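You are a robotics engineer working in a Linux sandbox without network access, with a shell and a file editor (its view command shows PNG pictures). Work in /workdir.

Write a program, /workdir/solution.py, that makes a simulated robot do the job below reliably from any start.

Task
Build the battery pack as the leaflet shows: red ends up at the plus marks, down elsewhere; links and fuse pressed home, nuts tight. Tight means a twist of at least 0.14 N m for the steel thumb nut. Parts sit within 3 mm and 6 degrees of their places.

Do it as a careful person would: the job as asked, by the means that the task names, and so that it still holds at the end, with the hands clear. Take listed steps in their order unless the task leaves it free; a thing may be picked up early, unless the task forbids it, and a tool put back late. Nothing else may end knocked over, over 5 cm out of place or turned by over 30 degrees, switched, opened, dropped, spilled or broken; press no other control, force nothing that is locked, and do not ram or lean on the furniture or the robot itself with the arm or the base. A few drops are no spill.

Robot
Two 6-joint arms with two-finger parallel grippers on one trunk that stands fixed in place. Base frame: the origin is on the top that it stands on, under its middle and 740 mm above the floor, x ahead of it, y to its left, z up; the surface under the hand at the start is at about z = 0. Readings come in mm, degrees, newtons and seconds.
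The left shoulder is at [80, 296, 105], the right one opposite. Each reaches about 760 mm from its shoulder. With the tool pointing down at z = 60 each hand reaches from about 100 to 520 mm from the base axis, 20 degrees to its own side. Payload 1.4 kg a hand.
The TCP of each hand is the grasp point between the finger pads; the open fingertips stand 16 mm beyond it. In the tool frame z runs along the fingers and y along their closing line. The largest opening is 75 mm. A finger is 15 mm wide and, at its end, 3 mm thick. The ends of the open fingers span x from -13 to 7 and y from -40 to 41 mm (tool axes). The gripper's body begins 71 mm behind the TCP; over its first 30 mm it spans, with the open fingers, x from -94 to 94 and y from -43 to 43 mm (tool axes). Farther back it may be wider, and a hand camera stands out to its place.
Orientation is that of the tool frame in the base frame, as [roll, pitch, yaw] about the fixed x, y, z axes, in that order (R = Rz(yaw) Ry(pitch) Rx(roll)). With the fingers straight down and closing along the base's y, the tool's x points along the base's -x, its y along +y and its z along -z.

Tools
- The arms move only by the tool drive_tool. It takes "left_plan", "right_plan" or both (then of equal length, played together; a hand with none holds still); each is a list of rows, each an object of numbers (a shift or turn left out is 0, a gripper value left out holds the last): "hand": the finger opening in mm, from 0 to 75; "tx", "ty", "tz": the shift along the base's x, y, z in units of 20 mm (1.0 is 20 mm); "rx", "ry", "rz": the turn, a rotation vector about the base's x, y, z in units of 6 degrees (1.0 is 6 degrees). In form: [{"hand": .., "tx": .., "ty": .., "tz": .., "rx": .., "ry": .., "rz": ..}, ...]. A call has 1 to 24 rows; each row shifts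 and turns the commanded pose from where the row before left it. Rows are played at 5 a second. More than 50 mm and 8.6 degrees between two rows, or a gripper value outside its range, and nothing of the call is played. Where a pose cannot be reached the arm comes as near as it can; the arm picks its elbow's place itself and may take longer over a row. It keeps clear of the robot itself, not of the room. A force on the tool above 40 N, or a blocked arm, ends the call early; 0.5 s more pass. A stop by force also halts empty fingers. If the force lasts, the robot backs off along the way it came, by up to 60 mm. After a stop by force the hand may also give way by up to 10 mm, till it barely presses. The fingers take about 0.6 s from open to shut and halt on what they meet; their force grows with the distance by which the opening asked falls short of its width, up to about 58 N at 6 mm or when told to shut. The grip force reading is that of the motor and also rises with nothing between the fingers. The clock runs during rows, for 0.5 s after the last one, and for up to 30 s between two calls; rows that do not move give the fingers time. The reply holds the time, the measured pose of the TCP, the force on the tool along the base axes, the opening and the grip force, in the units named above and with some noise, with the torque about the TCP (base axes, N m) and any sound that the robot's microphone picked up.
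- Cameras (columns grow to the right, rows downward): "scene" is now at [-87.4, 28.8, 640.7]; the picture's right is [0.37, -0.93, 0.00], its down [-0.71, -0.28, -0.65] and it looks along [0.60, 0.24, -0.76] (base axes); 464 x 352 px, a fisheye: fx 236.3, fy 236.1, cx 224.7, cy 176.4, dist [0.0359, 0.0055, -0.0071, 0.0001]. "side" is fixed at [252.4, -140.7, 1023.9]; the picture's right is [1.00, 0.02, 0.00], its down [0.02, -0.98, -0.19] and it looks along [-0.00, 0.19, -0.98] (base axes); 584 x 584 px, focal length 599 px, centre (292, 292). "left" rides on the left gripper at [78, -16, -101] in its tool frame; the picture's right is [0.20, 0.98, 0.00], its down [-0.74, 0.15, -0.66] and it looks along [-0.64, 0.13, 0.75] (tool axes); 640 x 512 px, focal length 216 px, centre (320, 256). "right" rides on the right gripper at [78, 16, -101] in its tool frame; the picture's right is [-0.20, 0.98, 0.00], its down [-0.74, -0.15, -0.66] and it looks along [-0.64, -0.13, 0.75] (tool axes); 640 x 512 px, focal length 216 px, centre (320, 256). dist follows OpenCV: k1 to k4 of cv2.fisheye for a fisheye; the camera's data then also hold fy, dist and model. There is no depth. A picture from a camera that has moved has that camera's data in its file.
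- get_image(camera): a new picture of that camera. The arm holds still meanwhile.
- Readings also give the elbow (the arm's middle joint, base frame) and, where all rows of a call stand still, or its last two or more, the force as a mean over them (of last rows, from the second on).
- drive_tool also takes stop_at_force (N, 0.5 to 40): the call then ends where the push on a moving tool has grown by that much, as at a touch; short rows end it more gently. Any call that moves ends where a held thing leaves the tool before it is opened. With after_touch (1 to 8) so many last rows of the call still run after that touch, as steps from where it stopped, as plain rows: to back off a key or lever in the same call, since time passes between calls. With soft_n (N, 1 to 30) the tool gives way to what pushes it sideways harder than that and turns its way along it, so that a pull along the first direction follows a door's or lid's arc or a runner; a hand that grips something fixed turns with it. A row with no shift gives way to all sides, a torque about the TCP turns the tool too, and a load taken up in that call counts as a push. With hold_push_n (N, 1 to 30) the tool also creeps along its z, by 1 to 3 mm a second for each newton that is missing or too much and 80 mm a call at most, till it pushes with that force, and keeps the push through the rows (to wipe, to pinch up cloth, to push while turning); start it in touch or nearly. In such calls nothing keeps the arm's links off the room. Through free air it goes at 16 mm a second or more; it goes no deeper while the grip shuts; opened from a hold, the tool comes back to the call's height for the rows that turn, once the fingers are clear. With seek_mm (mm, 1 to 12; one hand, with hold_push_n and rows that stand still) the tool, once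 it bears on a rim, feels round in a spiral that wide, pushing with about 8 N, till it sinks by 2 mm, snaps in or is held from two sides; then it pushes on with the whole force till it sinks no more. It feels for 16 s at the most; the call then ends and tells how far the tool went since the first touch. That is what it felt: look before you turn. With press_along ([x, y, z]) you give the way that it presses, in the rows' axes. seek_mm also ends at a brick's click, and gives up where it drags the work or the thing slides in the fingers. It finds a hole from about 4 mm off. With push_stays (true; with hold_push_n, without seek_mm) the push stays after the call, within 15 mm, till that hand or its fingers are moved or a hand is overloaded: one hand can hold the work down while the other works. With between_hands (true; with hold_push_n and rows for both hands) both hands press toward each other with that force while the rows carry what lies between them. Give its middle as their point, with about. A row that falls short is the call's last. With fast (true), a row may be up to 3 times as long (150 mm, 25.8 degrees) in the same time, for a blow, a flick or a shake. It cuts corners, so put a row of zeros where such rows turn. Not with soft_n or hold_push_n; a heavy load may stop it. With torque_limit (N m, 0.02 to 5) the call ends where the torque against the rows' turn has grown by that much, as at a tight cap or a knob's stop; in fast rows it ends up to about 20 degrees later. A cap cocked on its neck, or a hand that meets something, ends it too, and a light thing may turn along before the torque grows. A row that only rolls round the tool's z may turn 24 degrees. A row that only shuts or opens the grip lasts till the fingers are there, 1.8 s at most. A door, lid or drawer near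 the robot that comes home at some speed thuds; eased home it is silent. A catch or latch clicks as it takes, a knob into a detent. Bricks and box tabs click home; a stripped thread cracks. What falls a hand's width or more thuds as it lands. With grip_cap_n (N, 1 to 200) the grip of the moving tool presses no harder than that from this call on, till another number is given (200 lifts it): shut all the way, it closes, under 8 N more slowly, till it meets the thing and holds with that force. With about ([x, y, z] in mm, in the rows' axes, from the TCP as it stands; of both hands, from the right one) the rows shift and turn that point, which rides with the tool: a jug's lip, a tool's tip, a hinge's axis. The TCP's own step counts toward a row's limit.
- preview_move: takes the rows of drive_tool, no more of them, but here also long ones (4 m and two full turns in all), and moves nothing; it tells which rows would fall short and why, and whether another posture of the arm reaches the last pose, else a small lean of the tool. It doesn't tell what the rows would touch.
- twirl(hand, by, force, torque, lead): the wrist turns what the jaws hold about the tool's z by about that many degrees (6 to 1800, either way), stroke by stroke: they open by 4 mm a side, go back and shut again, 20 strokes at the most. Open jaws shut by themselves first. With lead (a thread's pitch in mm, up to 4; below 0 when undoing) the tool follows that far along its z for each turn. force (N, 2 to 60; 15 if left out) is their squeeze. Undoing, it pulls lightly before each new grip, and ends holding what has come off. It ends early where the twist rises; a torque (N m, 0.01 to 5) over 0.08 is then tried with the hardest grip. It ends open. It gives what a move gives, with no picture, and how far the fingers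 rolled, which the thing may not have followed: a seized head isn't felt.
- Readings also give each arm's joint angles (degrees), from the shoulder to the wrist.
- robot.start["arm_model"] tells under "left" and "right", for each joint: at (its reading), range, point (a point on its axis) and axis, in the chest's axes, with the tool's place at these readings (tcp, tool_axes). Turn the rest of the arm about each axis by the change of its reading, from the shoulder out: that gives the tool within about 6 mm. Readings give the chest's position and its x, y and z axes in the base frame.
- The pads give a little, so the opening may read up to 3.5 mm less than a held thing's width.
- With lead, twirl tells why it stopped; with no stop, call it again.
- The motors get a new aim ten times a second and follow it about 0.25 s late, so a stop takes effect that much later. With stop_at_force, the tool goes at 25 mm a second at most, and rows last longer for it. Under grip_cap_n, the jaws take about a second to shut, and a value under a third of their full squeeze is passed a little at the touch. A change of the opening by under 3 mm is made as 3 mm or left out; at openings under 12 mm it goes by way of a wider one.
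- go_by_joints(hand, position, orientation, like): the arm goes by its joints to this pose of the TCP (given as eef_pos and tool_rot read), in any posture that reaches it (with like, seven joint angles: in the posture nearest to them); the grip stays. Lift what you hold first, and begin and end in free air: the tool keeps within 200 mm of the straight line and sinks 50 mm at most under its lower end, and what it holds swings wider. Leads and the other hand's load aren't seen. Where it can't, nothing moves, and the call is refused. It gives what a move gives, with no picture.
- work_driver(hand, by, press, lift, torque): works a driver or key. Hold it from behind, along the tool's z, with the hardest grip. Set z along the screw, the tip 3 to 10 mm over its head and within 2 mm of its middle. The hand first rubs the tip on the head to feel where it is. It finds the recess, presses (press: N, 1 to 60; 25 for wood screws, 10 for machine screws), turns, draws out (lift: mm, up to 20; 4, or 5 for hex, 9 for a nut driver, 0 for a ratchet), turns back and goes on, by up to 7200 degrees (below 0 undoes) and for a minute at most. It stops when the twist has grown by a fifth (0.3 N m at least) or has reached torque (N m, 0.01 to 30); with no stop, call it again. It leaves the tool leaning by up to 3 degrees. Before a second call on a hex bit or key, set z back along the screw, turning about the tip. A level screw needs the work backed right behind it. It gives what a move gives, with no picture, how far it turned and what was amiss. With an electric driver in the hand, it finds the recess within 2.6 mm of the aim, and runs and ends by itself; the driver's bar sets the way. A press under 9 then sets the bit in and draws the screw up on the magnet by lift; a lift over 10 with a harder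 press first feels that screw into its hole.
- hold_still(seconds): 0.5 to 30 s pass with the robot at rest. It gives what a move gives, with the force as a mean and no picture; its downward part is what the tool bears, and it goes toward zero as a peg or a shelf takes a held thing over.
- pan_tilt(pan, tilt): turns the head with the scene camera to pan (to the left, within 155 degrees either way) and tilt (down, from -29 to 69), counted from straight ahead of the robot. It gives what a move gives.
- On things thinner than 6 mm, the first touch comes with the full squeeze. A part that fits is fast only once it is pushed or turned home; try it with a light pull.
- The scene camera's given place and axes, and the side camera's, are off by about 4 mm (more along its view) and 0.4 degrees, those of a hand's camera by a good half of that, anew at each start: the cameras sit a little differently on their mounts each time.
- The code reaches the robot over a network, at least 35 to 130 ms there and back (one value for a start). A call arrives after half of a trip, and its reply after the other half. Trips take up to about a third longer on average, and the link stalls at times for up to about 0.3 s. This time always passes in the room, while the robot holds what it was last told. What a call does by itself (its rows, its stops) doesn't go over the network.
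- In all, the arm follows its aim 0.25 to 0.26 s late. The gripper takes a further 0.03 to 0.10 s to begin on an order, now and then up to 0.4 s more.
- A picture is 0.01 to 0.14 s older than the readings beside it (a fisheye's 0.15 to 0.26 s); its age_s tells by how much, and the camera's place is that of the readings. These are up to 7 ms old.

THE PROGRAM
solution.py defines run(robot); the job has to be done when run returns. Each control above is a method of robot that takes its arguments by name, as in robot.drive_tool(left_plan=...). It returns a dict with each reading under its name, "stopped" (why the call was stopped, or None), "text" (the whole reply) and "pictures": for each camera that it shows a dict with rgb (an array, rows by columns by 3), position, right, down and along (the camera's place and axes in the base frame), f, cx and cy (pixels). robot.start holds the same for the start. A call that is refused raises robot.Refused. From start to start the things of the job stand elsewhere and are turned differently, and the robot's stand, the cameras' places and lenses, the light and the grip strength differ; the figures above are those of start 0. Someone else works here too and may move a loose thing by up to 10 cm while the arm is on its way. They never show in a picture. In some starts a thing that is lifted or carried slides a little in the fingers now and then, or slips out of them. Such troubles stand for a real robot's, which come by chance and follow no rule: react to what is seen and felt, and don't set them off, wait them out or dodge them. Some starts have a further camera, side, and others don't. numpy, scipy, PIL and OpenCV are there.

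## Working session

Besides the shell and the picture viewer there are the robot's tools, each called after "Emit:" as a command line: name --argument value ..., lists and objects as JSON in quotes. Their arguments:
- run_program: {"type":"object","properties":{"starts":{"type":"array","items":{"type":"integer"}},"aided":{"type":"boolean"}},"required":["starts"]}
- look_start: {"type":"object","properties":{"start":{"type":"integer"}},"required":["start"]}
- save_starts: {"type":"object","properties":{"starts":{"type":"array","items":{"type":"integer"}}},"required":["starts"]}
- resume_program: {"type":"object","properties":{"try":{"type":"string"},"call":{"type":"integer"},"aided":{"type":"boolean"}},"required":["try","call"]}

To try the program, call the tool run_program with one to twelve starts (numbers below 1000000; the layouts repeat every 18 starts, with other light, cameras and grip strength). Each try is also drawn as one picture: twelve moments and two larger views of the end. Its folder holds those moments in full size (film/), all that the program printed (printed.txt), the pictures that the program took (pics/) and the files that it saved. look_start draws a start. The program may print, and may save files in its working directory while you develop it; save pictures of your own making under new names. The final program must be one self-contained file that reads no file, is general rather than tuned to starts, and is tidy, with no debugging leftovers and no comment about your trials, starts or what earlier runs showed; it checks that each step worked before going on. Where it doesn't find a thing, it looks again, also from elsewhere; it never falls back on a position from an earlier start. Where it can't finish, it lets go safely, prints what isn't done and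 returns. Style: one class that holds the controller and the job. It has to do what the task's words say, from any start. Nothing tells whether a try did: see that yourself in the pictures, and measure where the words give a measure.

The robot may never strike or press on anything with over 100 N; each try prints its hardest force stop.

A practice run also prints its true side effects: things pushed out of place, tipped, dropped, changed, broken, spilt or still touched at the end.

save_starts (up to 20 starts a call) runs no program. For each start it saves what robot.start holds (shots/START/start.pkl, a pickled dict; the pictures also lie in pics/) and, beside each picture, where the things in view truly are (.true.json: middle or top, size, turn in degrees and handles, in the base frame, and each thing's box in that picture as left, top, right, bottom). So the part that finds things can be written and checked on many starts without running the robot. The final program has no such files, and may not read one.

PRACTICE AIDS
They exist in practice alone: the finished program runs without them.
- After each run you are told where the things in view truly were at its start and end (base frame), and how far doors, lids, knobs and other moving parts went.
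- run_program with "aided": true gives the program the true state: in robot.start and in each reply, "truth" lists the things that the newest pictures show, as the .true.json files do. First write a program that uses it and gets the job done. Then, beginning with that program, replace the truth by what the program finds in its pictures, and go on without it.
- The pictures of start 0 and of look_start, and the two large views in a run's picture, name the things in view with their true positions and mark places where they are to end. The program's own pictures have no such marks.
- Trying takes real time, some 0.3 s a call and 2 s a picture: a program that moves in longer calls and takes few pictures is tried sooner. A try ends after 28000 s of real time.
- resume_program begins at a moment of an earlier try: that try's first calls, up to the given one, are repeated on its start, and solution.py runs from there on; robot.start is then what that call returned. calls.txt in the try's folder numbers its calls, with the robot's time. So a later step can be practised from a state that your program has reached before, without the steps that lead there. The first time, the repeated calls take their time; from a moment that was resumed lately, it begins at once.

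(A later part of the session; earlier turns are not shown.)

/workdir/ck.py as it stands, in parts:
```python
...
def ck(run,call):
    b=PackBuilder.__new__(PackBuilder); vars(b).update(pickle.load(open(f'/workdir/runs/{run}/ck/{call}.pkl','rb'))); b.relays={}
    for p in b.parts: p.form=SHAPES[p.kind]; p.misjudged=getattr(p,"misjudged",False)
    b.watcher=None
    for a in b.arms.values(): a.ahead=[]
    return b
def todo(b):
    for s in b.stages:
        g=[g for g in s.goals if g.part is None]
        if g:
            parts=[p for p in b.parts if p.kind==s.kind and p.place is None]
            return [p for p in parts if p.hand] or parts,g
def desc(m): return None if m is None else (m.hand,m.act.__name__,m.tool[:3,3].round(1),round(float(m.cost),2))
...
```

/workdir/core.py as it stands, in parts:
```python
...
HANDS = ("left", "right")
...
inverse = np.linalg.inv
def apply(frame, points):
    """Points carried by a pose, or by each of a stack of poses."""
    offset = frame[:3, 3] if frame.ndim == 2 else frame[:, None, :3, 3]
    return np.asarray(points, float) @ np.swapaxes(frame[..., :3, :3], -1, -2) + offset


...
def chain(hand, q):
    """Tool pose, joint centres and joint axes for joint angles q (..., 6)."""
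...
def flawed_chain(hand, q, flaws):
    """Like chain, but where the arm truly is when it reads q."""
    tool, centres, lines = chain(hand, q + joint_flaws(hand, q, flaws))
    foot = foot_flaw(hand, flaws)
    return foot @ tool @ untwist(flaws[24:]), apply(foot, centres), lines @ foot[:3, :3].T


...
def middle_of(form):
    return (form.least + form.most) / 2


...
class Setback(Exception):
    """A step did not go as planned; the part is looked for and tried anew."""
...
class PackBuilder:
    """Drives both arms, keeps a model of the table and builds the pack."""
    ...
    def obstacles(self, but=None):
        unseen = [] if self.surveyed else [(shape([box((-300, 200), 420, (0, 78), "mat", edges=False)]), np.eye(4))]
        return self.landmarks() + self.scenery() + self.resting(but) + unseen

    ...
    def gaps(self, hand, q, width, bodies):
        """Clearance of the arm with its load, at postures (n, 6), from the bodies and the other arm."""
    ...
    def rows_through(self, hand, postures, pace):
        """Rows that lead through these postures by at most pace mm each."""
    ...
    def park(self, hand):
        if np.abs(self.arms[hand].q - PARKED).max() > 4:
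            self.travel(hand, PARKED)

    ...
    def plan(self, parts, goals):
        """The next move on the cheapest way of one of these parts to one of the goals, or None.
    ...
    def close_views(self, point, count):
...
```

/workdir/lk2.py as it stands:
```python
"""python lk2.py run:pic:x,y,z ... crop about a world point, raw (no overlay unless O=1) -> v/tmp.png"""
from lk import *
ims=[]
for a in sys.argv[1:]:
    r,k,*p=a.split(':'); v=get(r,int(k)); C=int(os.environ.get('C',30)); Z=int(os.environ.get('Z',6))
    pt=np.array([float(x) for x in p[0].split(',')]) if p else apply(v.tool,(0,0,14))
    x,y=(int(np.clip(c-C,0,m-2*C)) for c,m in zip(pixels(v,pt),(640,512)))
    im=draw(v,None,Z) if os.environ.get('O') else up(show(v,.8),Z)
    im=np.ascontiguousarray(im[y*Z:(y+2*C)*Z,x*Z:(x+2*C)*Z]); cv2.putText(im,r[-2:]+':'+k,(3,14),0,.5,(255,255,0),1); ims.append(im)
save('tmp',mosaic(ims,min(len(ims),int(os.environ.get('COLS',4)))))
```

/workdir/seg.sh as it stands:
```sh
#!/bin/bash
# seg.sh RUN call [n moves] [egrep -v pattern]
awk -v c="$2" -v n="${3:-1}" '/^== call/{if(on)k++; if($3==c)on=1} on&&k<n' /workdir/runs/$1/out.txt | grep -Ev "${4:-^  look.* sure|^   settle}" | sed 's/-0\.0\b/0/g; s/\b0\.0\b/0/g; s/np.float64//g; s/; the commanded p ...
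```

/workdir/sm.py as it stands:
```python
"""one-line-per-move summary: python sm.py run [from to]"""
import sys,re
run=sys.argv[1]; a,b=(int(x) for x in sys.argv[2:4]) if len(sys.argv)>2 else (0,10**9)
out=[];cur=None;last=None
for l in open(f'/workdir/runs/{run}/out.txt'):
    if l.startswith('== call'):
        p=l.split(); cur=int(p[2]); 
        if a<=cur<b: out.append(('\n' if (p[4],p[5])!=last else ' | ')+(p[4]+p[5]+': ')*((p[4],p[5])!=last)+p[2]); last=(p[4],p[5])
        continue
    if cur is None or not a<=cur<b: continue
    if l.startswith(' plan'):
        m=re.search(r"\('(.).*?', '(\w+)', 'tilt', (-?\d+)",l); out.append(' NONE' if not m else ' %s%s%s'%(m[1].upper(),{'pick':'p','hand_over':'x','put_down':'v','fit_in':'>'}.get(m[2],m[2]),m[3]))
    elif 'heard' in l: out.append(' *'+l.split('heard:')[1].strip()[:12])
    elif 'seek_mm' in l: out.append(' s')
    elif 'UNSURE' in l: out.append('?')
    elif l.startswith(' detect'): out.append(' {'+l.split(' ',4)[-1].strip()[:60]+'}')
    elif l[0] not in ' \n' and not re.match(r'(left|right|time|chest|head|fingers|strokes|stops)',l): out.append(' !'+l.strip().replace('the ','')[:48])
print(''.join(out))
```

```bash
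cd /workdir && grep -m1 '^ detect' runs/027_start71/out.txt | fold -w 200; W=140 ./seg.sh 027_start71 801 3 'hardest' | sed 's/slip //' | tail -62; cat ck.py
```

```text
 detect 20 views 29s ho[-92 0 18]0.92 bo[92 -113 15]0.86t ce[59 227 10]0.93 ce[132 27 0]0.89 ce[-112 245 10]0.83 ce[111 284 0]0.83 ce[50 126 10]0.83 ce[39 289 0]0.82 ce[9 142 10]0.76 ce[-106 151 10]0.
75 li[-144 -199 6]0.80 li[-210 -244 7]0.79 li[-203 -100 6]0.78 li[54 -284 10]0.74 fu[-53 -175 13]0.87 sp[66 75 10]0.94 sp[-264 219 77]0.82t nu[26 -135 10]0.87 nu[13 -175 10]0.85
look 237 r sure 0.87/365 [0 0 0 0 0 0] tcp [15.6 -95.1 103.2]
load2 e0.82/73 o0.95 [0.1 0 -0.3 0 -0.2 0] w12.0 at [-1.3 -39.8 114.5] z [-0.3 0.4] yaw 0 ERR [-0.3 0.2 -0.6]
settle 6 [-1.4 2.4 22.4] -> [-0.6 -0.9 -0.6] 0.2deg
look 238 l sure 0.90/305 [-0.7 1.2 1.0 -0.1 0 -0.1] tcp [-2.7 -41.6 111.3]
look 239 r sure 0.85/321 [0.2 -0.4 -0.4 0 0 0.1] tcp [15.6 -95.2 103.3]
load2 e0.77/87 o0.93 [0 0 0 0 0.1 0] w12.0 at [0.4 -41.7 90.6] z [0.1 0.1] yaw 0 ERR [0.4 0.3 -0.5]
look 240 l sure 0.90/302 [-0.4 0.1 -0.4 0.1 0 -0.1] tcp [-2.2 -42.1 109.2]
look 241 r sure 0.86/316 [0.2 -0.4 -0.2 0.1 0 0.1] tcp [15.6 -95.2 103.4]
load2 e0.77/82 o0.92 [0 0 0 0 0 0] w12.0 at [0.9 -42.3 88.5] z [0.1 0.1] yaw 0.2 ERR [-0.1 0.7 -0.6]
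[819 drive_tool] heard: snap
drive 819 {'hold_push_n': 21} None 3.1s went [-0.7 0.5 -8.2] F [-0.3 1.3 22.4] w12.0 g57
drive 820 {'hold_push_n': 3} None 1.4s went [0.6 -0.4 1.7] F [-2.5 4.5 3.9] w12.0 g57
look 242 l sure 0.89/311 [0.1 -0.1 -0.8 0.1 0 -0.1] tcp [-2.6 -42.2 103.4]
look 243 r sure 0.85/312 [0.2 -0.5 -0.2 0.1 0 0.1] tcp [15.6 -95.2 103.4]
load2 e0.77/71 o0.95 [0 0 0 0 0 0] w12.0 at [0.7 -42.4 82.8] z [-0.5 0.2] yaw 0 ERR [-0.4 0.6 -0.3]
drive 823 {} 18.8 2.3s went [0.2 0.1 0.2] F [1.2 -1.2 1.8] w19.0 g0
look 244 l sure 0.91/323 [-0.2 0 0 0 0 0] tcp [-1.7 -44.0 131.4]
standing 1 right link e0.74/77 o0.95 [0 0 0] 0.2deg ERR [-1.0 1.0 -1.1]
== call 825 t=1121 spacer 2 cpu 123
plan 4.6s ('left', 'pick', 'tilt', 10, '[65.1 75.5 30.2]', 'cost 2.0', 'w11')
look 245 l sure 0.82/213 [-0.1 -0.9 0.9 0.1 0 0.1] tcp [63.7 75.0 63.0]
sight spacer OK e0.94/56 o0.81 moved [-0.3 0.4 0] 0.0deg ERR [-0.3 0.4 0.1]
settle 2 [-1.1 -1.0 18.8] -> [-0.8 0.6 -2.9] 0.4deg
look 246 l sure 0.84/192 [0.4 -0.4 0.4 0 0 -0.1] tcp [63.6 76.3 40.9]
sight spacer OK e0.91/57 o0.87 moved [0.1 -0.2 0] 0.0deg ERR [-0.2 0.2 0.1]
settle 6 [-1.3 0.6 10.7] -> [-1.8 0.9 -2.4] 0.3deg
look 247 l sure 0.81/149 [0.8 0.8 0.2 0.1 0.2 -0.3] tcp [62.9 77.7 27.5]
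sight spacer OK e0.88/56 o0.69 moved [0 -0.1 0] 0.0deg ERR [-0.2 0.1 0.1]
settle 2 [-2.0 2.1 -2.7] -> [0.5 -0.4 0.4] 0.2deg
drive 841 {} 0 1.1s went [0 -0.7 0.3] F [-1.1 1.1 -0.2] w11.2 g57
look 248 l sure 0.87/130 [0 1.3 -0.4 0.1 -0.1 -0.2] tcp [66.0 75.7 31.4]
load e0.93/17 o0.93 [-0.3 0 -0.2 0 -0.1 0] w11.2 at [66.3 75.5 10.8] z [-0.1 0.2] yaw -30.0 ERR [-0.7 0.5 -0.2]
look 249 l sure 0.83/237 [0.2 0.3 0.5 0 -0.1 0.1] tcp [64.4 76.4 60.7]
load e0.67/17 o0.88 [-0.1 0 0 0 0 0] w11.2 at [64.8 76.1 40.1] z [-0.1 0.2] yaw -30.2 ERR [-0.3 0.1 0.1]
== call 844 t=1146 spacer 2 cpu 129
plan 0.3s ('left', 'fit_in', 'tilt', 10, '[-0.3 72.2 102.6]', 'cost 0.9', False)
look 250 l sure 0.93/572 [-0.1 -0.3 -0.9 0 0 -0.2] tcp [0.3 73.7 138.2]
load e0.93/17 o0.70 [0 0 0 0 0 0] w11.2 at [0.7 73.3 117.6] z [-0.2 0.3] yaw -29.9 ERR [-0.3 0.3 0.6]
settle 4 [0.6 1.4 10.6] -> [0 -0.2 -0.6] 0.1deg
look 251 l sure 0.93/569 [0.5 -1.0 0.3 0.1 0.1 0.2] tcp [-1.3 71.4 126.7]
load e0.97/17 o0.70 [0 0 0 0 0 0] w11.2 at [-1.0 71.1 106.1] z [0.2 0] yaw -30.1 ERR [-1.0 0.1 0.1]
settle 4 [-0.9 -0.9 -0.9] -> [0.2 -0.3 -0.2] 0.2deg
look 252 l sure 0.94/562 [0.1 -0.5 -0.3 0.1 0 0] tcp [-0.5 71.7 127.6]
load e0.97/17 o0.73 [0 0 0 0 0 0] w11.2 at [-0.1 71.4 107.1] z [0 0] yaw -30.0 ERR [-0.1 0.4 0.1]
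settle 2 [-0.2 -0.6 0.1] -> [-0.1 -0.1 0.3] 0.2deg
look 253 l sure 0.94/554 [-0.1 -0.5 0.2 0.1 0 0.1] tcp [-0.5 71.7 127.6]
load e0.97/17 o0.72 [0 0 0 0 0 0] w11.2 at [-0.1 71.4 107.1] z [0 0] yaw -30.0 ERR [-1.1 0.4 0.1]
settle 5 [-0.1 -0.6 0.1] -> [-0.2 -0.2 -0.2] 0.2deg
look 254 l sure 0.93/566 [0.2 2.0 0.1 0 0 -0.3] tcp [0.2 74.0 127.2]
load e0.98/16 o0.79 [0 0 0 0 0 0] w11.2 at [0.5 73.7 106.7] z [0.2 -0.1] yaw -29.7 ERR [-0.4 0.7 0.7]
look 255 l sure 0.94/576 [0.1 -0.2 0.1 0.2 0.1 0] tcp [-1.5 71.7 120.9]
load e0.98/16 o0.78 [0 0 0 0 0 0] w11.0 at [-1.2 71.4 100.3] z [0.2 -0.1] yaw -30.3 ERR [-0.2 0.3 0.3]
look 256 l sure 0.93/541 [0.1 -1.6 0.4 0 0.1 0.2] tcp [-1.3 71.7 108.6]
load e0.95/10 o0.59 BAD [0 0 0 0 0 0] w11.0 at [-0.9 71.3 88.1] z [-0.2 0] yaw -30.3 ERR [-0.9 0.3 0.1]
look 257 l sure 0.94/531 [-0.1 -0.1 -0.2 0.1 -0.1 0] tcp [-0.8 72.0 107.4]
load e0.95/9 o0.65 BAD [0 0 0 0 0 0] w11.0 at [-0.3 71.6 86.9] z [-0.2 0.1] yaw -30.1 ERR [-0.4 0.7 -0.1]
drive 872 {'hold_push_n': 5} None 2.7s went [0 0.6 -4.8] F [0.6 -1.5 8.6] w11.0 g57
look 258 l sure 0.93/517 [-0.2 -0.5 -0.3 0 0 -0.1] tcp [-0.9 72.0 103.0]
load e0.97/12 o0.48 [0 0 0 0 0 0] w11.0 at [-0.4 71.6 82.4] z [-0.3 0.1] yaw -30.1 ERR [-0.4 0.7 0.4]
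drive 874 {} 17.0 2.3s went [-0.4 0.3 0.3] F [2.4 -0.6 1.8] w17.1 g0
look 259 l sure 0.93/571 [0.1 1.5 0.7 0 0.1 -0.2] tcp [-0.4 71.8 130.1]
standing 1 right spacer e0.78/50 o0.35 [-0.1 -0.2 0] 0.0deg ERR [0 1.0 0]
"""ck(run,call) -> PackBuilder from a checkpoint (offline, no robot)"""
from core import *
import core,pickle,time,sys
def ck(run,call):
    b=PackBuilder.__new__(PackBuilder); vars(b).update(pickle.load(open(f'/workdir/runs/{run}/ck/{call}.pkl','rb'))); b.relays={}
    for p in b.parts: p.form=SHAPES[p.kind]; p.misjudged=getattr(p,"misjudged",False)
    b.watcher=None
    for a in b.arms.values(): a.ahead=[]
    return b
def todo(b):
    for s in b.stages:
        g=[g for g in s.goals if g.part is None]
        if g:
            parts=[p for p in b.parts if p.kind==s.kind and p.place is None]
            return [p for p in parts if p.hand] or parts,g
def desc(m): return None if m is None else (m.hand,m.act.__name__,m.tool[:3,3].round(1),round(float(m.cost),2))
np.set_printoptions(precision=2,suppress=True,linewidth=170)
```

```bash
cd /workdir && sed -n '/^ARM_FOOT/,$p' src/a_geom.py | head -150; grep -n "^87[6-9]\|^88[0-3]" runs/027_start71/calls.txt | cut -c1-200
```

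```text
ARM_FOOT = {"left": np.array([60.0, 300.0, 105.0]), "right": np.array([60.0, -300.0, 105.0])}
MIRROR = {"left": -1, "right": 1}
JOINT_LOW = np.array([-110.0, -85, 28, -87, 14, -116])
JOINT_HIGH = np.array([110.0, 112, 168, 87, 166, 116])
JOINT_MIDDLE = np.array([20.0, 30, 80, 50, 90, 0])
PARKED = np.array([-22.0, -32, 116, 66, 90, 0])


def about(axis, degrees):
    """Rotation matrices about one coordinate axis, for an array of angles."""
    c, s = np.cos(np.radians(degrees)), np.sin(np.radians(degrees))
    result = np.zeros(np.shape(degrees) + (3, 3))
    i, j = (axis + 1) % 3, (axis + 2) % 3
    result[..., axis, axis] = 1
    result[..., i, i], result[..., j, j], result[..., j, i], result[..., i, j] = c, c, s, -s
    return result


def chain(hand, q):
    """Tool pose, joint centres and joint axes for joint angles q (..., 6)."""
    q, side = np.asarray(q, float), MIRROR[hand]
    swing = about(2, side * q[..., 0])
    shoulder = ARM_FOOT[hand] + 20 * swing[..., 0]
    elbow = shoulder + UPPER_ARM * (swing @ about(1, q[..., 1]))[..., 2]
    fore = swing @ about(1, q[..., 1] + q[..., 2] - FOREARM_BEND)
    knuckle = elbow + FOREARM * fore[..., 2]
    pitched = swing @ about(1, q[..., 1] + q[..., 2] + q[..., 3])
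    wrist = knuckle + WRIST * pitched[..., 2]
    rotation = pitched @ about(0, side * (q[..., 4] - 90)) @ about(2, side * q[..., 5])
    tool = np.zeros(q.shape[:-1] + (4, 4))
    tool[..., :3, :3], tool[..., :3, 3], tool[..., 3, 3] = rotation, wrist + rotation @ WRIST_TO_TCP, 1
    centres = np.stack([0 * wrist + ARM_FOOT[hand], shoulder, elbow, knuckle, wrist, wrist], -2)
    lines = np.stack([side * swing[..., 2], swing[..., 1], swing[..., 1], swing[..., 1],
                      side * pitched[..., 0], side * rotation[..., 2]], -2)
    return tool, centres, lines


def joints_for(hand, tool):
    """Joint angles (..., 6) for tool poses, elbow up; the elbow is past its limit where the arm is too short."""
    side, rotation = MIRROR[hand], tool[..., :3, :3]
    wrist = tool[..., :3, 3] - rotation @ WRIST_TO_TCP - ARM_FOOT[hand]
    swing = np.degrees(np.arctan2(wrist[..., 1], wrist[..., 0]))
    local = about(2, -swing) @ rotation
    lean = -np.degrees(np.arcsin(np.clip(local[..., 1, 2], -1, 1)))
    pitch = np.degrees(np.arctan2(local[..., 0, 2], local[..., 2, 2])) % 360
    rest = about(0, -lean) @ about(1, -pitch) @ local
    roll = np.degrees(np.arctan2(rest[..., 1, 0], rest[..., 0, 0]))
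    out = np.hypot(wrist[..., 0], wrist[..., 1]) - 20 - WRIST * np.sin(np.radians(pitch))
    rise = wrist[..., 2] - WRIST * np.cos(np.radians(pitch))
    cosine = (out ** 2 + rise ** 2 - UPPER_ARM ** 2 - FOREARM ** 2) / (2 * UPPER_ARM * FOREARM)
    bend = np.arccos(np.clip(cosine, -1, 1))
    lift = np.degrees(np.arctan2(out, rise)
                      - np.arctan2(FOREARM * np.sin(bend), UPPER_ARM + FOREARM * np.cos(bend)))
    elbow = np.degrees(bend) + FOREARM_BEND
    return np.stack([side * swing, lift, elbow, pitch - lift - elbow, 90 + side * lean, side * roll], -1)


def own_gap(q, width):
    """Clearance of a hand, at postures (n, 6), from its own upper arm and shoulder and from both arms' feet."""
    tool, centres, _ = chain("right", q)
    side = np.vstack([np.linspace((6, width / 2 + 1.5, 17, 0), (-8, width / 2 + 8.5, -65, 20), 4), (-77, 45, -62, 21)])
    balls = np.vstack([(84, 18, -108, 18), side, side * (1, -1, 1, 1)])
    points, (foot, shoulder, elbow), gaps = apply(tool, balls[:, :3]), (centres[:, k, None] for k in range(3)), []
    feet = [(foot + (11, y - 76, -64), foot + (11, y + 76, -64), radius) for y, radius in ((0, 34.5), (600, 45))]
    for start, end, radius in [(shoulder, elbow, 40), (shoulder, shoulder + 3 * UP, 49)] + feet:
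        line = end - start
        share = np.clip(((points - start) * line).sum(2) / (line ** 2).sum(2), 0, 1)
        gaps.append(np.linalg.norm(points - start - share[..., None] * line, axis=2) - balls[:, 3] - radius)
    return np.min(gaps, axis=(0, 2))


def joint_room(q, width=15.0):
    """Degrees that are left to the nearest joint limit, or about as many till the hand meets the robot."""
    room = np.array(np.minimum(q - JOINT_LOW, JOINT_HIGH - q).min(-1))
    near = (room > -9) & ((q[..., 2] > 100) | (q[..., 0] > 60))
    room[near] = np.minimum(room[near], own_gap(q[near], width) / 1.5)
    return room


# How the true arm departs from its readings. Each joint has an offset, a scale error and a sag
# under the hand's weight; the foot is shifted and tilted; the tool sits a little askew.
FLAW_SPREAD = np.array([3.0] * 6 + [0.7] * 6 + [0.3, 0.3, 0.3, 0.5, 0.5, 0.3]
                       + [7, 7, 5, 1.3, 1.3, 0.3] + [1.5, 1.5, 1.5, 0.3, 0.3, 0.3])


def flaw_terms(hand, q):
    """What the offset, the scale error and the sag of each joint are multiplied by."""
    tool, centres, lines = chain(hand, q)
    weight = (tool @ [-35.0, 0, -100, 1])[..., None, :3]
    return np.stack([1 + 0 * q, (q - JOINT_MIDDLE) / 57, np.cross(lines, weight - centres)[..., 2] / 100], -2)


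def joint_flaws(hand, q, flaws):
    return (flaw_terms(hand, q) * flaws[:18].reshape(3, 6)).sum(-2)


def foot_flaw(hand, flaws):
    return pose(ARM_FOOT[hand]) @ untwist(flaws[18:24]) @ pose(-ARM_FOOT[hand])


def flawed_chain(hand, q, flaws):
    """Like chain, but where the arm truly is when it reads q."""
    tool, centres, lines = chain(hand, q + joint_flaws(hand, q, flaws))
    foot = foot_flaw(hand, flaws)
    return foot @ tool @ untwist(flaws[24:]), apply(foot, centres), lines @ foot[:3, :3].T


def flaw_slopes(hand, q, flaws):
    """True tool poses for postures (n, 6), and their twists per unit of each flaw."""
    tool, centres, lines = flawed_chain(hand, q, flaws)
    at, rotation, every = tool[:, None, :3, 3], tool[:, :3, :3], np.tile(np.eye(3), (len(q), 1, 1))

    def swung(ways, pivots):
        return np.concatenate([np.radians(np.cross(ways, at - pivots)) @ rotation, ways @ rotation], -1)

    joints = (flaw_terms(hand, q)[..., None] * swung(lines, centres)[:, None]).reshape(len(q), 18, 6)
    slopes = [joints, np.concatenate([rotation, 0 * rotation], -1), swung(every, ARM_FOOT[hand]),
              np.tile(np.eye(6), (len(q), 1, 1))]
    return tool, np.concatenate(slopes, 1).transpose(0, 2, 1)


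def fit_flaws(hand, sightings, flaws):
    """The flaws that best explain sightings (posture, true tool pose, weight), and their covariance."""
    q, seen, weights = (np.array(column) for column in zip(*sightings))
    for _ in range(3):
        tool, slopes = flaw_slopes(hand, q, flaws)
        miss = twist(inverse(tool) @ seen)
        trust = weights / (1 + np.einsum("ni,nij,nj->n", miss, weights, miss) / 60)[:, None, None] ** 0.5
        weighted = (trust @ slopes).reshape(-1, len(flaws)).T
        known = np.diag(FLAW_SPREAD ** -2) + weighted @ slopes.reshape(-1, len(flaws))
        flaws = flaws + np.linalg.solve(known, weighted @ miss.ravel() - flaws / FLAW_SPREAD ** 2)
    return flaws, inverse(known)
876:876 1174.9 s get_image
877:877 1180.0 s drive_tool
878:878 1185.7 s drive_tool
879:879 1187.3 s drive_tool
880:880 1190.0 s drive_tool
881:881 1195.9 s drive_tool
882:882 1198.0 s drive_tool
883:883 1200.0 s drive_tool
```

```bash
cd /workdir && grep -n -A14 "^ARM_RADII\|^def arm_balls" src/b_model.py src/b2_things.py | cut -d- -f3- | head -40; sed -n '/^TABLE/,/^SHAPES/p' src/b2_things.py | cut -c1-170; cat > /tmp/r71.py <<'E'
import sys; sys.path.insert(0,'/workdir')
from ck import *
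b=ck('027_start71',876); parts,goals=todo(b)
print({h:a.q for h,a in b.arms.items()})
print(desc(b.plan(parts,goals)))
def follow(self,hand,postures,pace,width=None,**k):
    P=np.array(postures); print(hand,'rows',len(self.rows_through(hand,postures,pace)))
    tool,c,l=flawed_chain(hand,P,self.arms[hand].flaws); W=inverse(self.world)
    for q,t,cc,g in list(zip(P,tool,c,self.gaps(hand,P,75,self.obstacles())))[::2]: print('  ',q.round(),'tcp',apply(W,t[:3,3]).round(),'elbow',apply(W,cc[2]).round(),'gap %.0f'%g)
    self.arms[hand].q=P[-1]; self.arms[hand].read=chain(hand,P[-1])[0]
PackBuilder.follow=follow
def look(self,hand): raise Setback('x')
PackBuilder.look=look
p=parts[0]; point=apply(p.frame,middle_of(p.form)); point[2]=40
b.close_views(point,3); print('survey')
for h in HANDS: b.park(h)
E
python /tmp/r71.py
```

```text
src/b2_things.py:109:ARM_RADII = np.array([42.0] * 6 + [50] + [40] * 5 + [44, 40, 38, 42, 38, 40, 38])


src/b2_things.py:112:def arm_balls(centres, lines):
    """Centres of balls along the links of an arm; see ARM_RADII. The forearm and the wrist are cranked."""
    shoulder, elbow, knuckle, wrist = (centres[..., k, None, :] for k in (1, 2, 3, 4))
    shares, hinge = np.arange(6)[:, None] / 6, lines[..., 2, None, :]
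    crank, outward = np.cross(unit(knuckle - elbow), hinge), np.cross(unit(wrist - knuckle), hinge)
    forearm = elbow + shares * (knuckle - elbow) + np.array([0, 44, 38, 28, 18, 9])[:, None] * crank
    return np.concatenate([shoulder + shares * (elbow - shoulder), forearm, knuckle, (knuckle + wrist) / 2, wrist,
                           wrist + 56 * outward, wrist + 76 * outward, (knuckle + wrist) / 2 + 48 * outward,
                           knuckle + 22 * outward], -2)
TABLE = shape([box((-400, 400), (-900, 595), (-30, 0), "mat", edges=False)])
ROOM = [shape([box((52, 420), (268, 600), (335, 520), "paper", edges=False)]),
        shape([box((390, 420), 900, (0, 900), "paper", edges=False)]),
        shape([box((-90, 60), (-565, -372), (0, 35), "yellow", edges=False)]),
        shape([box((-330, 400), (-900, -610), (0, 70), "green", edges=False)])]
LEAFLET = shape([box((0, 6), 215, (0, 320), "paper", edges=False)])
STAND = shape([rod(0, 0, 52, (0, 30), "hand", False), rod(0, 0, 34, (30, 700), "hand", False)]
              + [box((24, 96), (y - 105, y + 105), (0, 22), "hand", edges=False) for y in (-300, 300)]
              + [rod(60, y, 42, (22, 90), "hand", False) for y in (-300, 300)])

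SHAPES = {
{'left': array([33.21, 15.11, 84.65, 69.46, 89.49,  0.83]), 'right': array([-22.79, -30.81, 115.  ,  66.01,  89.26,  -0.25])}
None
left rows 17
   [28. 10. 89. 69. 89. -1.] tcp [ -3. 106. 138.] elbow [-229.  228.  364.] gap 16
   [18. -1. 99. 69. 87. -5.] tcp [-19. 170. 148.] elbow [-270.  254.  367.] gap 16
   [  8. -11. 108.  68.  86.  -8.] tcp [-48. 222. 149.] elbow [-317.  264.  362.] gap 16
   [  3. -16. 112.  68.  86. -10.] tcp [-66. 244. 147.] elbow [-340.  263.  356.] gap 15
   [ -5. -21. 114.  67.  87.  -7.] tcp [-71. 274. 158.] elbow [-361.  255.  349.] gap 16
   [-16. -28. 115.  66.  89.  -2.] tcp [-88. 316. 174.] elbow [-387.  232.  335.] gap 16
   [-22. -32. 116.  66.  90.   0.] tcp [-100.  335.  181.] elbow [-397.  217.  326.] gap 16
right rows 29
   [-19. -28. 114.  64.  88.   2.] tcp [ -80. -409.  192.] elbow [-403. -304.  338.] gap 16
   [-12. -24. 112.  61.  86.   7.] tcp [ -44. -375.  194.] elbow [-387. -322.  348.] gap 16
   [ -4. -19. 110.  57.  83.  12.] tcp [ -14. -333.  194.] elbow [-368. -334.  357.] gap 16
   [  3. -14. 107.  53.  81.  17.] tcp [  10. -285.  193.] elbow [-347. -341.  363.] gap 16
   [ 10.  -9. 105.  50.  78.  22.] tcp [  24. -230.  191.] elbow [-325. -343.  368.] gap 16
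   [ 18.  -4. 103.  46.  76.  27.] tcp [  30. -172.  187.] elbow [-303. -339.  371.] gap 16
   [ 25.   0. 101.  42.  73.  33.] tcp [  25. -112.  182.] elbow [-283. -329.  372.] gap 16
   [32.  5. 99. 39. 71. 38.] tcp [  9. -51. 175.] elbow [-266. -314.  371.] gap 16
   [39. 10. 96. 35. 68. 43.] tcp [-18.   9. 166.] elbow [-252. -296.  368.] gap 16
   [47. 15. 94. 32. 66. 48.] tcp [-56.  64. 156.] elbow [-243. -273.  363.] gap 16
   [54. 20. 92. 28. 63. 53.] tcp [-103.  114.  145.] elbow [-239. -249.  356.] gap 16
   [61. 25. 90. 24. 61. 58.] tcp [-160.  156.  132.] elbow [-241. -223.  347.] gap 16
   [69. 29. 88. 21. 59. 63.] tcp [-225.  190.  118.] elbow [-249. -197.  337.] gap 16
   [69. 33. 88. 21. 59. 63.] tcp [-224.  189.   87.] elbow [-244. -185.  328.] gap 16
   [69. 36. 88. 21. 59. 63.] tcp [-224.  187.   56.] elbow [-239. -172.  319.] gap 16
survey
right rows 29
   [66. 34. 89. 22. 59. 61.] tcp [-203.  177.   65.] elbow [-236. -182.  325.] gap 16
   [59. 28. 92. 26. 62. 56.] tcp [-144.  141.   91.] elbow [-230. -214.  341.] gap 13
   [52. 21. 94. 29. 64. 51.] tcp [-94.  97. 113.] elbow [-232. -245.  354.] gap 16
   [45. 15. 97. 33. 67. 46.] tcp [-53.  45. 134.] elbow [-241. -275.  363.] gap 16
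   [ 38.   8. 100.  37.  69.  41.] tcp [-24. -11. 151.] elbow [-257. -301.  369.] gap 16
   [ 31.   2. 103.  40.  72.  36.] tcp [ -5. -70. 165.] elbow [-278. -323.  372.] gap 16
   [ 24.  -4. 106.  44.  74.  32.] tcp [   3. -129.  177.] elbow [-303. -339.  371.] gap 16
   [ 17. -11. 109.  48.  76.  27.] tcp [   1. -186.  185.] elbow [-332. -347.  367.] gap 16
   [ 10. -17. 111.  51.  79.  22.] tcp [ -11. -240.  190.] elbow [-361. -349.  359.] gap 16
   [  3. -24. 114.  55.  81.  17.] tcp [ -31. -288.  192.] elbow [-389. -343.  348.] gap 16
   [ -4. -30. 117.  59.  84.  12.] tcp [ -58. -330.  192.] elbow [-416. -331.  334.] gap 16
   [-11. -37. 120.  62.  86.   7.] tcp [ -90. -365.  189.] elbow [-438. -312.  317.] gap 16
   [-18. -43. 123.  66.  89.   2.] tcp [-125. -392.  183.] elbow [-455. -289.  298.] gap 16
   [-19. -40. 121.  66.  89.   1.] tcp [-120. -399.  185.] elbow [-445. -290.  306.] gap 16
   [-22. -32. 116.  66.  90.   0.] tcp [-103. -421.  189.] elbow [-414. -294.  329.] gap 16
```

```bash
cd /workdir && R=027_start71; O=1 C=110 Z=2 COLS=3 python lk2.py $R:259:0,0,40 $R:261:0,0,40 $R:267:0,0,40; sed -n '/^def base_shape/,/^TABLE/p' src/b2_things.py | cut -c1-170; grep -B2 -A8 "^FIXTURE" src/b2_things.py | head -5
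```

```text
def base_shape(plus):
    """The pack's base in its fixture, with a red or white mark beside each seat."""
    return shape(
        [box(42, 85, (PLATE_TOP, BASE_TOP), "black", 5)] + [spot(x, y, 9.4, BASE_TOP, "pit") for x, y in SEATS]
        + [spot(np.sign(x) * MARK_X, y, 5.4, BASE_TOP, "red" if red else "mark") for (x, y), red in zip(SEATS, plus)]
        + [box(sorted((s * 43.2, s * 50.6)), 50.6, (PLATE_TOP, 20), "rail", 1) for s in (-1, 1)]
        + [box(24.8, sorted((s * 86.1, s * 93.6)), (PLATE_TOP, 20), "rail", 1) for s in (-1, 1)], 3)


FIXTURE = [
    shape([box((-129.6, 109.4), 269.5, (6.9, 9.9), "plate", 6), box((-129, 109), 269, (0, 7), "shade", edges=False)], 5),
    shape([box((-102.1, 82.1), (162.8, 247.2), (PLATE_TOP, 22), "black", 4)], 4),
    shape([box((-93, -71), (y - 7, y + 7), (PLATE_TOP, 18), "black", 1) for y in (-130, -168, -206, -244)]
          + [box((-2, 10), (-245, -219), (PLATE_TOP, 18), "black", 1)], 2.5)]
FITTINGS = [
    shape([solid for y in STUDS for solid in (rod(0, y, 5.2, (BASE_TOP, SHOULDER), "steel", False),
                                              rod(0, y, 2.5, (SHOULDER, STUD_TOP), "steel", False))]),
    shape([rod(x, y, 2, (PLATE_TOP, 16), "steel", False) for x in (24, -20) for y in (-136, -176)]),
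    shape([box(x, (y - 2.8, y + 2.8), (PLATE_TOP, 17.9), "black", edges=False)
           for x in ((63.5, 96.5), (-116, -68)) for y in (-49.2, 49.2)])]
TABLE = shape([box((-400, 400), (-900, 595), (-30, 0), "mat", edges=False)])


FIXTURE = [
    shape([box((-129.6, 109.4), 269.5, (6.9, 9.9), "plate", 6), box((-129, 109), 269, (0, 7), "shade", edges=False)], 5),
    shape([box((-102.1, 82.1), (162.8, 247.2), (PLATE_TOP, 22), "black", 4)], 4),
```

View /workdir/v/tmp.png

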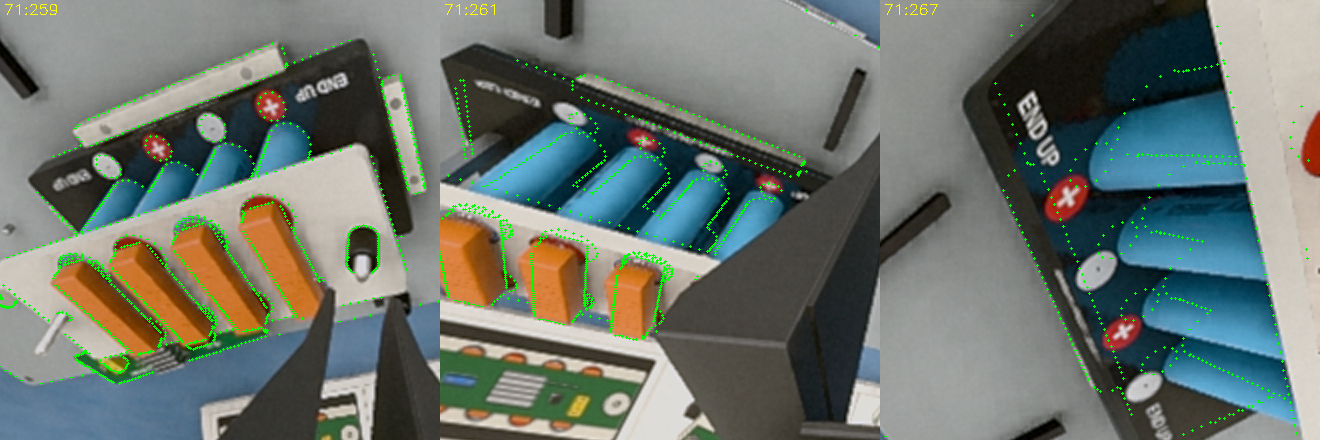

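```bash
cd /workdir && grep -m1 '^ detect' runs/027_start74/out.txt | grep -o 'bo[^ ]* [^ ]* [^ ]*\|sp.*'; W=140 ./seg.sh 027_start74 879 3 'hardest' | sed 's/slip //'; echo; head -12 runs/027_start76/out.txt | cut -c1-250; head -8 runs/027_start76/calls.txt
```

```text
bo[80 -0 18]0.83
sp[138 41 0]0.84 sp[-262 78 49]0.72t nu[37 -200 10]0.83 nu[115 -144 10]0.76
== call 879 t=1121 spacer 1 cpu 153
plan 2.3s ('left', 'pick', 'tilt', 59, '[-259.0 101.6 54.8]', 'cost 9.5', 'w11 awkward')
look 277 l sure 0.68/280 [0.3 0.8 -0.1 -0.2 0.1 -0.1] tcp [-255.0 101.9 84.6]
sight spacer OK e0.58/6 o0.84 BAD moved [-0.5 -0.2 0.2] 0.0deg 
settle 2 [4.1 0.3 -2.2] -> [-0.1 0.4 -0.3] 0.1deg
[885 drive_tool] left hand out of reach, approached as far as the arm can: row 1 (row 1: the arm would meet the robot's body; short by 4.0 m
settle 1 [-0.1 0.4 17.7] -> [0.3 0.5 14.0] 0.2deg
Trying anew: the way to the spacer is blocked.
== call 886 t=1135 spacer 1 cpu 156
plan 2.5s ('left', 'pick', 'tilt', 56, '[-259.1 101.7 56.8]', 'cost 15.0', 'w11 awkward')
look 278 l sure 0.69/277 [-0.1 0.3 0.5 -0.1 0.1 -0.1] tcp [-260.2 101.2 88.5]
sight spacer OK e0.40/7 o0.86 BAD moved [-0.3 -0.1 0.1] 0.0deg 
[889 drive_tool] left hand out of reach, approached as far as the arm can: row 1 (row 1: the arm would meet the robot's body; short by 6.0 m
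settle 1 [-1.1 -0.6 17.6] -> [-1.0 1.0 14.3] 0.4deg
Trying anew: the way to the spacer is blocked.
== call 890 t=1140 spacer 1 cpu 159
plan 2.2s ('left', 'pick', 'tilt', 60, '[-260.3 103.2 55.2]', 'cost 12.6', 'w11 awkward')
look 279 l sure 0.65/280 [-0.2 -0.2 0.6 -0.2 0.1 0] tcp [-260.1 104.6 85.9]
sight spacer OK e0.90/11 o0.84 BAD moved [-0.5 -0.2 0.1] 0.2deg 
[893 drive_tool] left hand out of reach, approached as far as the arm can: row 2 (row 2: the arm would meet the robot's body; short by 4.0 m
settle 1 [0.1 1.4 16.7] -> [1.0 0.7 5.1] 0.2deg
Trying anew: the way to the spacer is blocked.

   [3 drive_tool] the left forearm leant on something, up to 28 N
   [3 drive_tool] stopped in row 4 (left hand): the arm was blocked; the commanded pose is now the measured one
   [4 drive_tool] the left forearm leant on something, up to 26 N
   [4 drive_tool] stopped in row 3 (left hand): the arm was blocked; the commanded pose is now the measured one
Traceback (most recent call last):
  File "/workdir/devlog.py", line 21, in run
    try: fn(tap)
         ~~^^^^^
  File "solution.py", line 2550, in run
    def run(robot): job(globals(),robot,tweak)
                    ~~~^^^^^^^^^^^^^^^^^^^^^^^
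  File "/workdir/devjob.py", line 90, in job
1 1.4 s pan_tilt
2 1.4 s get_image
3 3.3 s drive_tool
4 4.4 s drive_tool
```

```bash
cd /workdir && for r in 72 75; do echo == $r; tail -n 26 runs/027_start$r/out.txt | sed 's/slip //; s/-0\.0\b/0/g; s/^ *//' | cut -c1-130; done; python sm.py 027_start72 | grep '^link' | cut -c1-150
```

```text
== 72
look 414 l sure 0.93/298 [-0.4 0.4 0.2 0.0 -0.1 -0.1] tcp [-0.2 -35.4 132.1]
look 415 r sure 0.87/395 [-0.3 0.3 -0.2 0.0 0 0] tcp [15.5 -103.9 113.6]
load2 e0.70/45 o0.21 [0.0 0 0 0 0.0 0] w3.8 at [-0.5 -38.7 111.7] z [0 0.9] yaw -90.3 
drive 1426 {'hold_push_n': 2} None 3.0s went [-0.3 0.6 -0.1] F [1.8 -1.2 7.0] w3.8 g58
look 416 l sure 0.93/297 [-0.6 0.2 0.1 0.1 -0.1 0.1] tcp [-0.3 -35.4 132.1]
look 417 r sure 0.87/396 [-0.3 0.3 -0.2 0.0 0 0] tcp [15.5 -103.9 113.6]
load2 e0.70/45 o0.21 [0.0 0.0 0 0 0.0 0] w3.8 at [-0.5 -38.7 111.7] z [-0.2 0.9] yaw -90.2 
drive 1429 {} 11.4 2.2s went [-0.3 0.0 0.4] F [-0.2 1.1 0.2] w10.9 g0
look 418 l sure 0.94/303 [0.2 0.5 -0.1 0 0.1 -0.1] tcp [-0.3 -33.7 160.8]
standing 1  fuse e0.43/69 o0.40 [0.1 0 0.1] 0.1deg 
drive 1432 {} 0.0 1.1s went [-0.5 -0.1 -0.2] F [-3.6 2.6 -2.9] w0.0 g45
settle 4 [-0.7 0.5 16.2] -> [-0.2 -0.3 -0.2] 0.2deg
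look 419 l sure 0.94/303 [0.5 0.5 0.4 0.0 0.1 -0.1] tcp [0.1 -34.2 143.6]
settle 4 [0.2 0.0 4.2] -> [-0.4 0.2 0.9] 0.3deg
look 420 l sure 0.93/304 [-0.4 0.7 -0.3 -0.1 0.0 0] tcp [0.1 -34.3 140.7]
drive 1444 {'hold_push_n': 30} None 2.9s went [-1.8 7.7 -14.6] F [-2.1 7.2 30.5] w0.0 g44
drive 1445 {'hold_push_n': 3} None 1.4s went [1.1 -1.4 8.4] F [-2.5 6.5 4.6] w0.0 g45
settle 6 [0.8 -0.5 16.7] -> [0.1 -0.7 0.3] 0.2deg
look 421 l sure 0.94/300 [-0.4 0.5 -0.4 0 -0.1 -0.1] tcp [0.5 -35.2 145.2]
settle 6 [0.6 -0.9 5.8] -> [0.5 -0.1 0.4] 0.3deg
look 422 l sure 0.94/301 [-0.7 0 0.1 0.1 0.0 0.1] tcp [0.3 -35.1 139.9]
drive 1462 {'hold_push_n': 30} None 3.0s went [-1.4 0.6 -9.3] F [-4.3 6.1 28.4] w0.0 g44
drive 1463 {'hold_push_n': 3} None 1.4s went [1.1 -1.2 8.6] F [-3.3 5.1 3.9] w0.0 g44
look 423 l sure 0.93/302 [0.1 0.9 0 0 0 -0.1] tcp [-0.1 -34.5 163.0]
standing 1 right fuse e0.78/67 o0.64 [0.1 0 0.1] 0.2deg 
Not done: fuse.
== 75
look 440 r sure 0.90/240 [0.5 -0.1 -0.4 0.1 0.2 0.0] tcp [-0.4 -39.8 130.5]
look 441 l sure 0.90/345 [-0.2 -0.1 -0.2 0 -0.1 -0.1] tcp [-61.9 -32.9 133.4]
load2 e0.71/21 o0.44 [0 0.0 0 0 0 0.0] w4.3 at [-0.5 -36.9 110.1] z [0.5 -1.7] yaw -89.9 
drive 1410 {'hold_push_n': 2} None 2.9s went [0.2 0 -0.1] F [-0.1 -1.1 5.9] w4.3 g54
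look 442 r sure 0.90/241 [0 -0.1 0 0.1 0.0 0] tcp [-0.4 -39.9 130.5]
look 443 l sure 0.90/348 [-0.1 0 -0.2 0.0 -0.1 0] tcp [-61.9 -33.0 133.5]
load2 e0.66/20 o0.43 [0 0.0 0 0 0 0.0] w4.3 at [-0.4 -37.0 110.1] z [0.5 -1.7] yaw -89.9 
drive 1413 {} 11.4 1.7s went [1.5 -1.7 -3.0] F [-0.4 -0.1 1.6] w10.9 g0
look 444 r sure 0.90/248 [-0.7 0.2 0.2 0.1 -0.1 0] tcp [3.1 -42.4 157.7]
standing 1 right fuse e0.54/63 o0.69 FAR [-0.3 0.1 2.0] 1.4deg 
drive 1416 {} 0.0 1.2s went [-0.7 0.2 0.4] F [-2.4 0.0 -1.8] w0.0 g40
settle 1 [2.4 3.2 15.0] -> [-0.2 -0.3 -0.6] 0.6deg
look 445 r sure 0.89/249 [0.3 -0.3 0.2 0.2 0 0] tcp [-0.4 -45.2 142.3]
settle 1 [-0.4 0.0 4.2] -> [0.1 0.5 0.2] 0.2deg
look 446 r sure 0.90/251 [-0.6 0 0.1 0.1 0 0.1] tcp [0.0 -45.3 138.0]
drive 1422 {'hold_push_n': 30} None 3.0s went [-2.1 0.3 -6.8] F [0.1 -17.1 31.3] w0.0 g41
drive 1423 {'hold_push_n': 3} None 1.4s went [2.3 0.5 6.9] F [-3.0 -1.3 1.3] w0.0 g40
settle 3 [0.3 -0.6 20.0] -> [0.2 -0.2 -0.5] 0.3deg
look 447 r sure 0.89/253 [-1.0 0.3 -0.5 0.0 0 0.2] tcp [0.4 -46.6 142.7]
settle 1 [0.4 -1.3 4.6] -> [0.2 0.4 0.1] 0.1deg
look 448 r sure 0.90/248 [-0.4 0.3 0.0 0.0 0 0.1] tcp [0.5 -45.2 138.0]
drive 1432 {'hold_push_n': 30} None 3.0s went [-2.3 0.2 -6.2] F [-0.9 -16.0 31.4] w0.0 g40
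drive 1433 {'hold_push_n': 3} None 1.5s went [2.2 0.2 6.4] F [-3.3 -2.0 0.3] w0.0 g40
look 449 r sure 0.90/265 [0.2 0 0.0 0.1 0.1 -0.1] tcp [0.6 -43.9 164.3]
standing 1 right fuse e0.81/34 o0.75 [0.1 0 0] 0.1deg 
Not done: fuse.
link4: 562 Rp10 | 581 Rx46 | 601 L>20 s *snap
link3: 638 Rp10 | 652 Rx58 | 665 L>20 s s *snap
link2: 735 Lp20 | 749 Lx-32 | 769 R>10 s *snap
link1: 802 Rp-30 !Trying anew: link is not where it was. {3s li[-186 -168 6]0.84} | 812 Rp10 | 829 Rx64 | 853 L>20 *snap
```

```bash
cd /workdir && grep -h -o "heard:.*" runs/027_*/out.txt | sort | uniq -c; for r in 55 70 77; do grep '^  look' runs/027_start$r/out.txt | tail -1 | cut -c1-20; done; grep -n "heard: snap" -A1 runs/027_start7[25]/out.txt | grep drive\  | cut -c1-140; P=0,-36,110; n() { grep '^  look' runs/027_start$1/out.txt | tail -1 | awk '{print $2}'; }; C=30 Z=5 python lk2.py 027_start72:418:$P 027_start72:421:$P 027_start72:423:$P 027_start55:$(n 55):$P 027_start75:444:$P 027_start75:447:$P 027_start75:449:$P 027_start70:$(n 70):$P
```

```text
     49 heard: snap
  look 420 l sure 0.
  look 397 r sure 0.
  look 428 l sure 0.
runs/027_start72/out.txt-526-   drive 635 {'hold_push_n': 30} None 2.9s went [0.6 2.0 -11.3] F [-7.3 4.6 30.4] w0.0 g44
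runs/027_start72/out.txt-622-   drive 732 {'hold_push_n': 30} None 3.0s went [1.1 0.7 -11.3] F [-4.3 2.2 30.6] w0.0 g44
runs/027_start72/out.txt-687-   drive 799 {'hold_push_n': 30} None 3.0s went [0.4 -0.7 -12.7] F [-1.0 -0.8 29.9] w0.0 g45
runs/027_start72/out.txt-771-   drive 903 {'hold_push_n': 30} None 2.9s went [-0.3 2.7 -12.9] F [-4.3 3.4 29.8] w0.0 g44
runs/027_start75/out.txt-551-   drive 618 {'hold_push_n': 30} None 3.0s went [-0.4 -0.2 -9.6] F [1.4 0.4 31.2] w0.0 g42
runs/027_start75/out.txt-655-   drive 725 {'hold_push_n': 30} None 3.0s went [-0.6 -2.6 -9.9] F [2.1 -0.7 29.2] w0.0 g41
runs/027_start75/out.txt-746-   drive 810 {'hold_push_n': 30} None 3.0s went [-0.5 -0.1 -9.8] F [0.1 -1.6 28.5] w0.0 g42
runs/027_start75/out.txt-830-   drive 898 {'hold_push_n': 30} None 3.0s went [0.1 -0.1 -10.7] F [0.9 0.0 31.8] w0.0 g42
```

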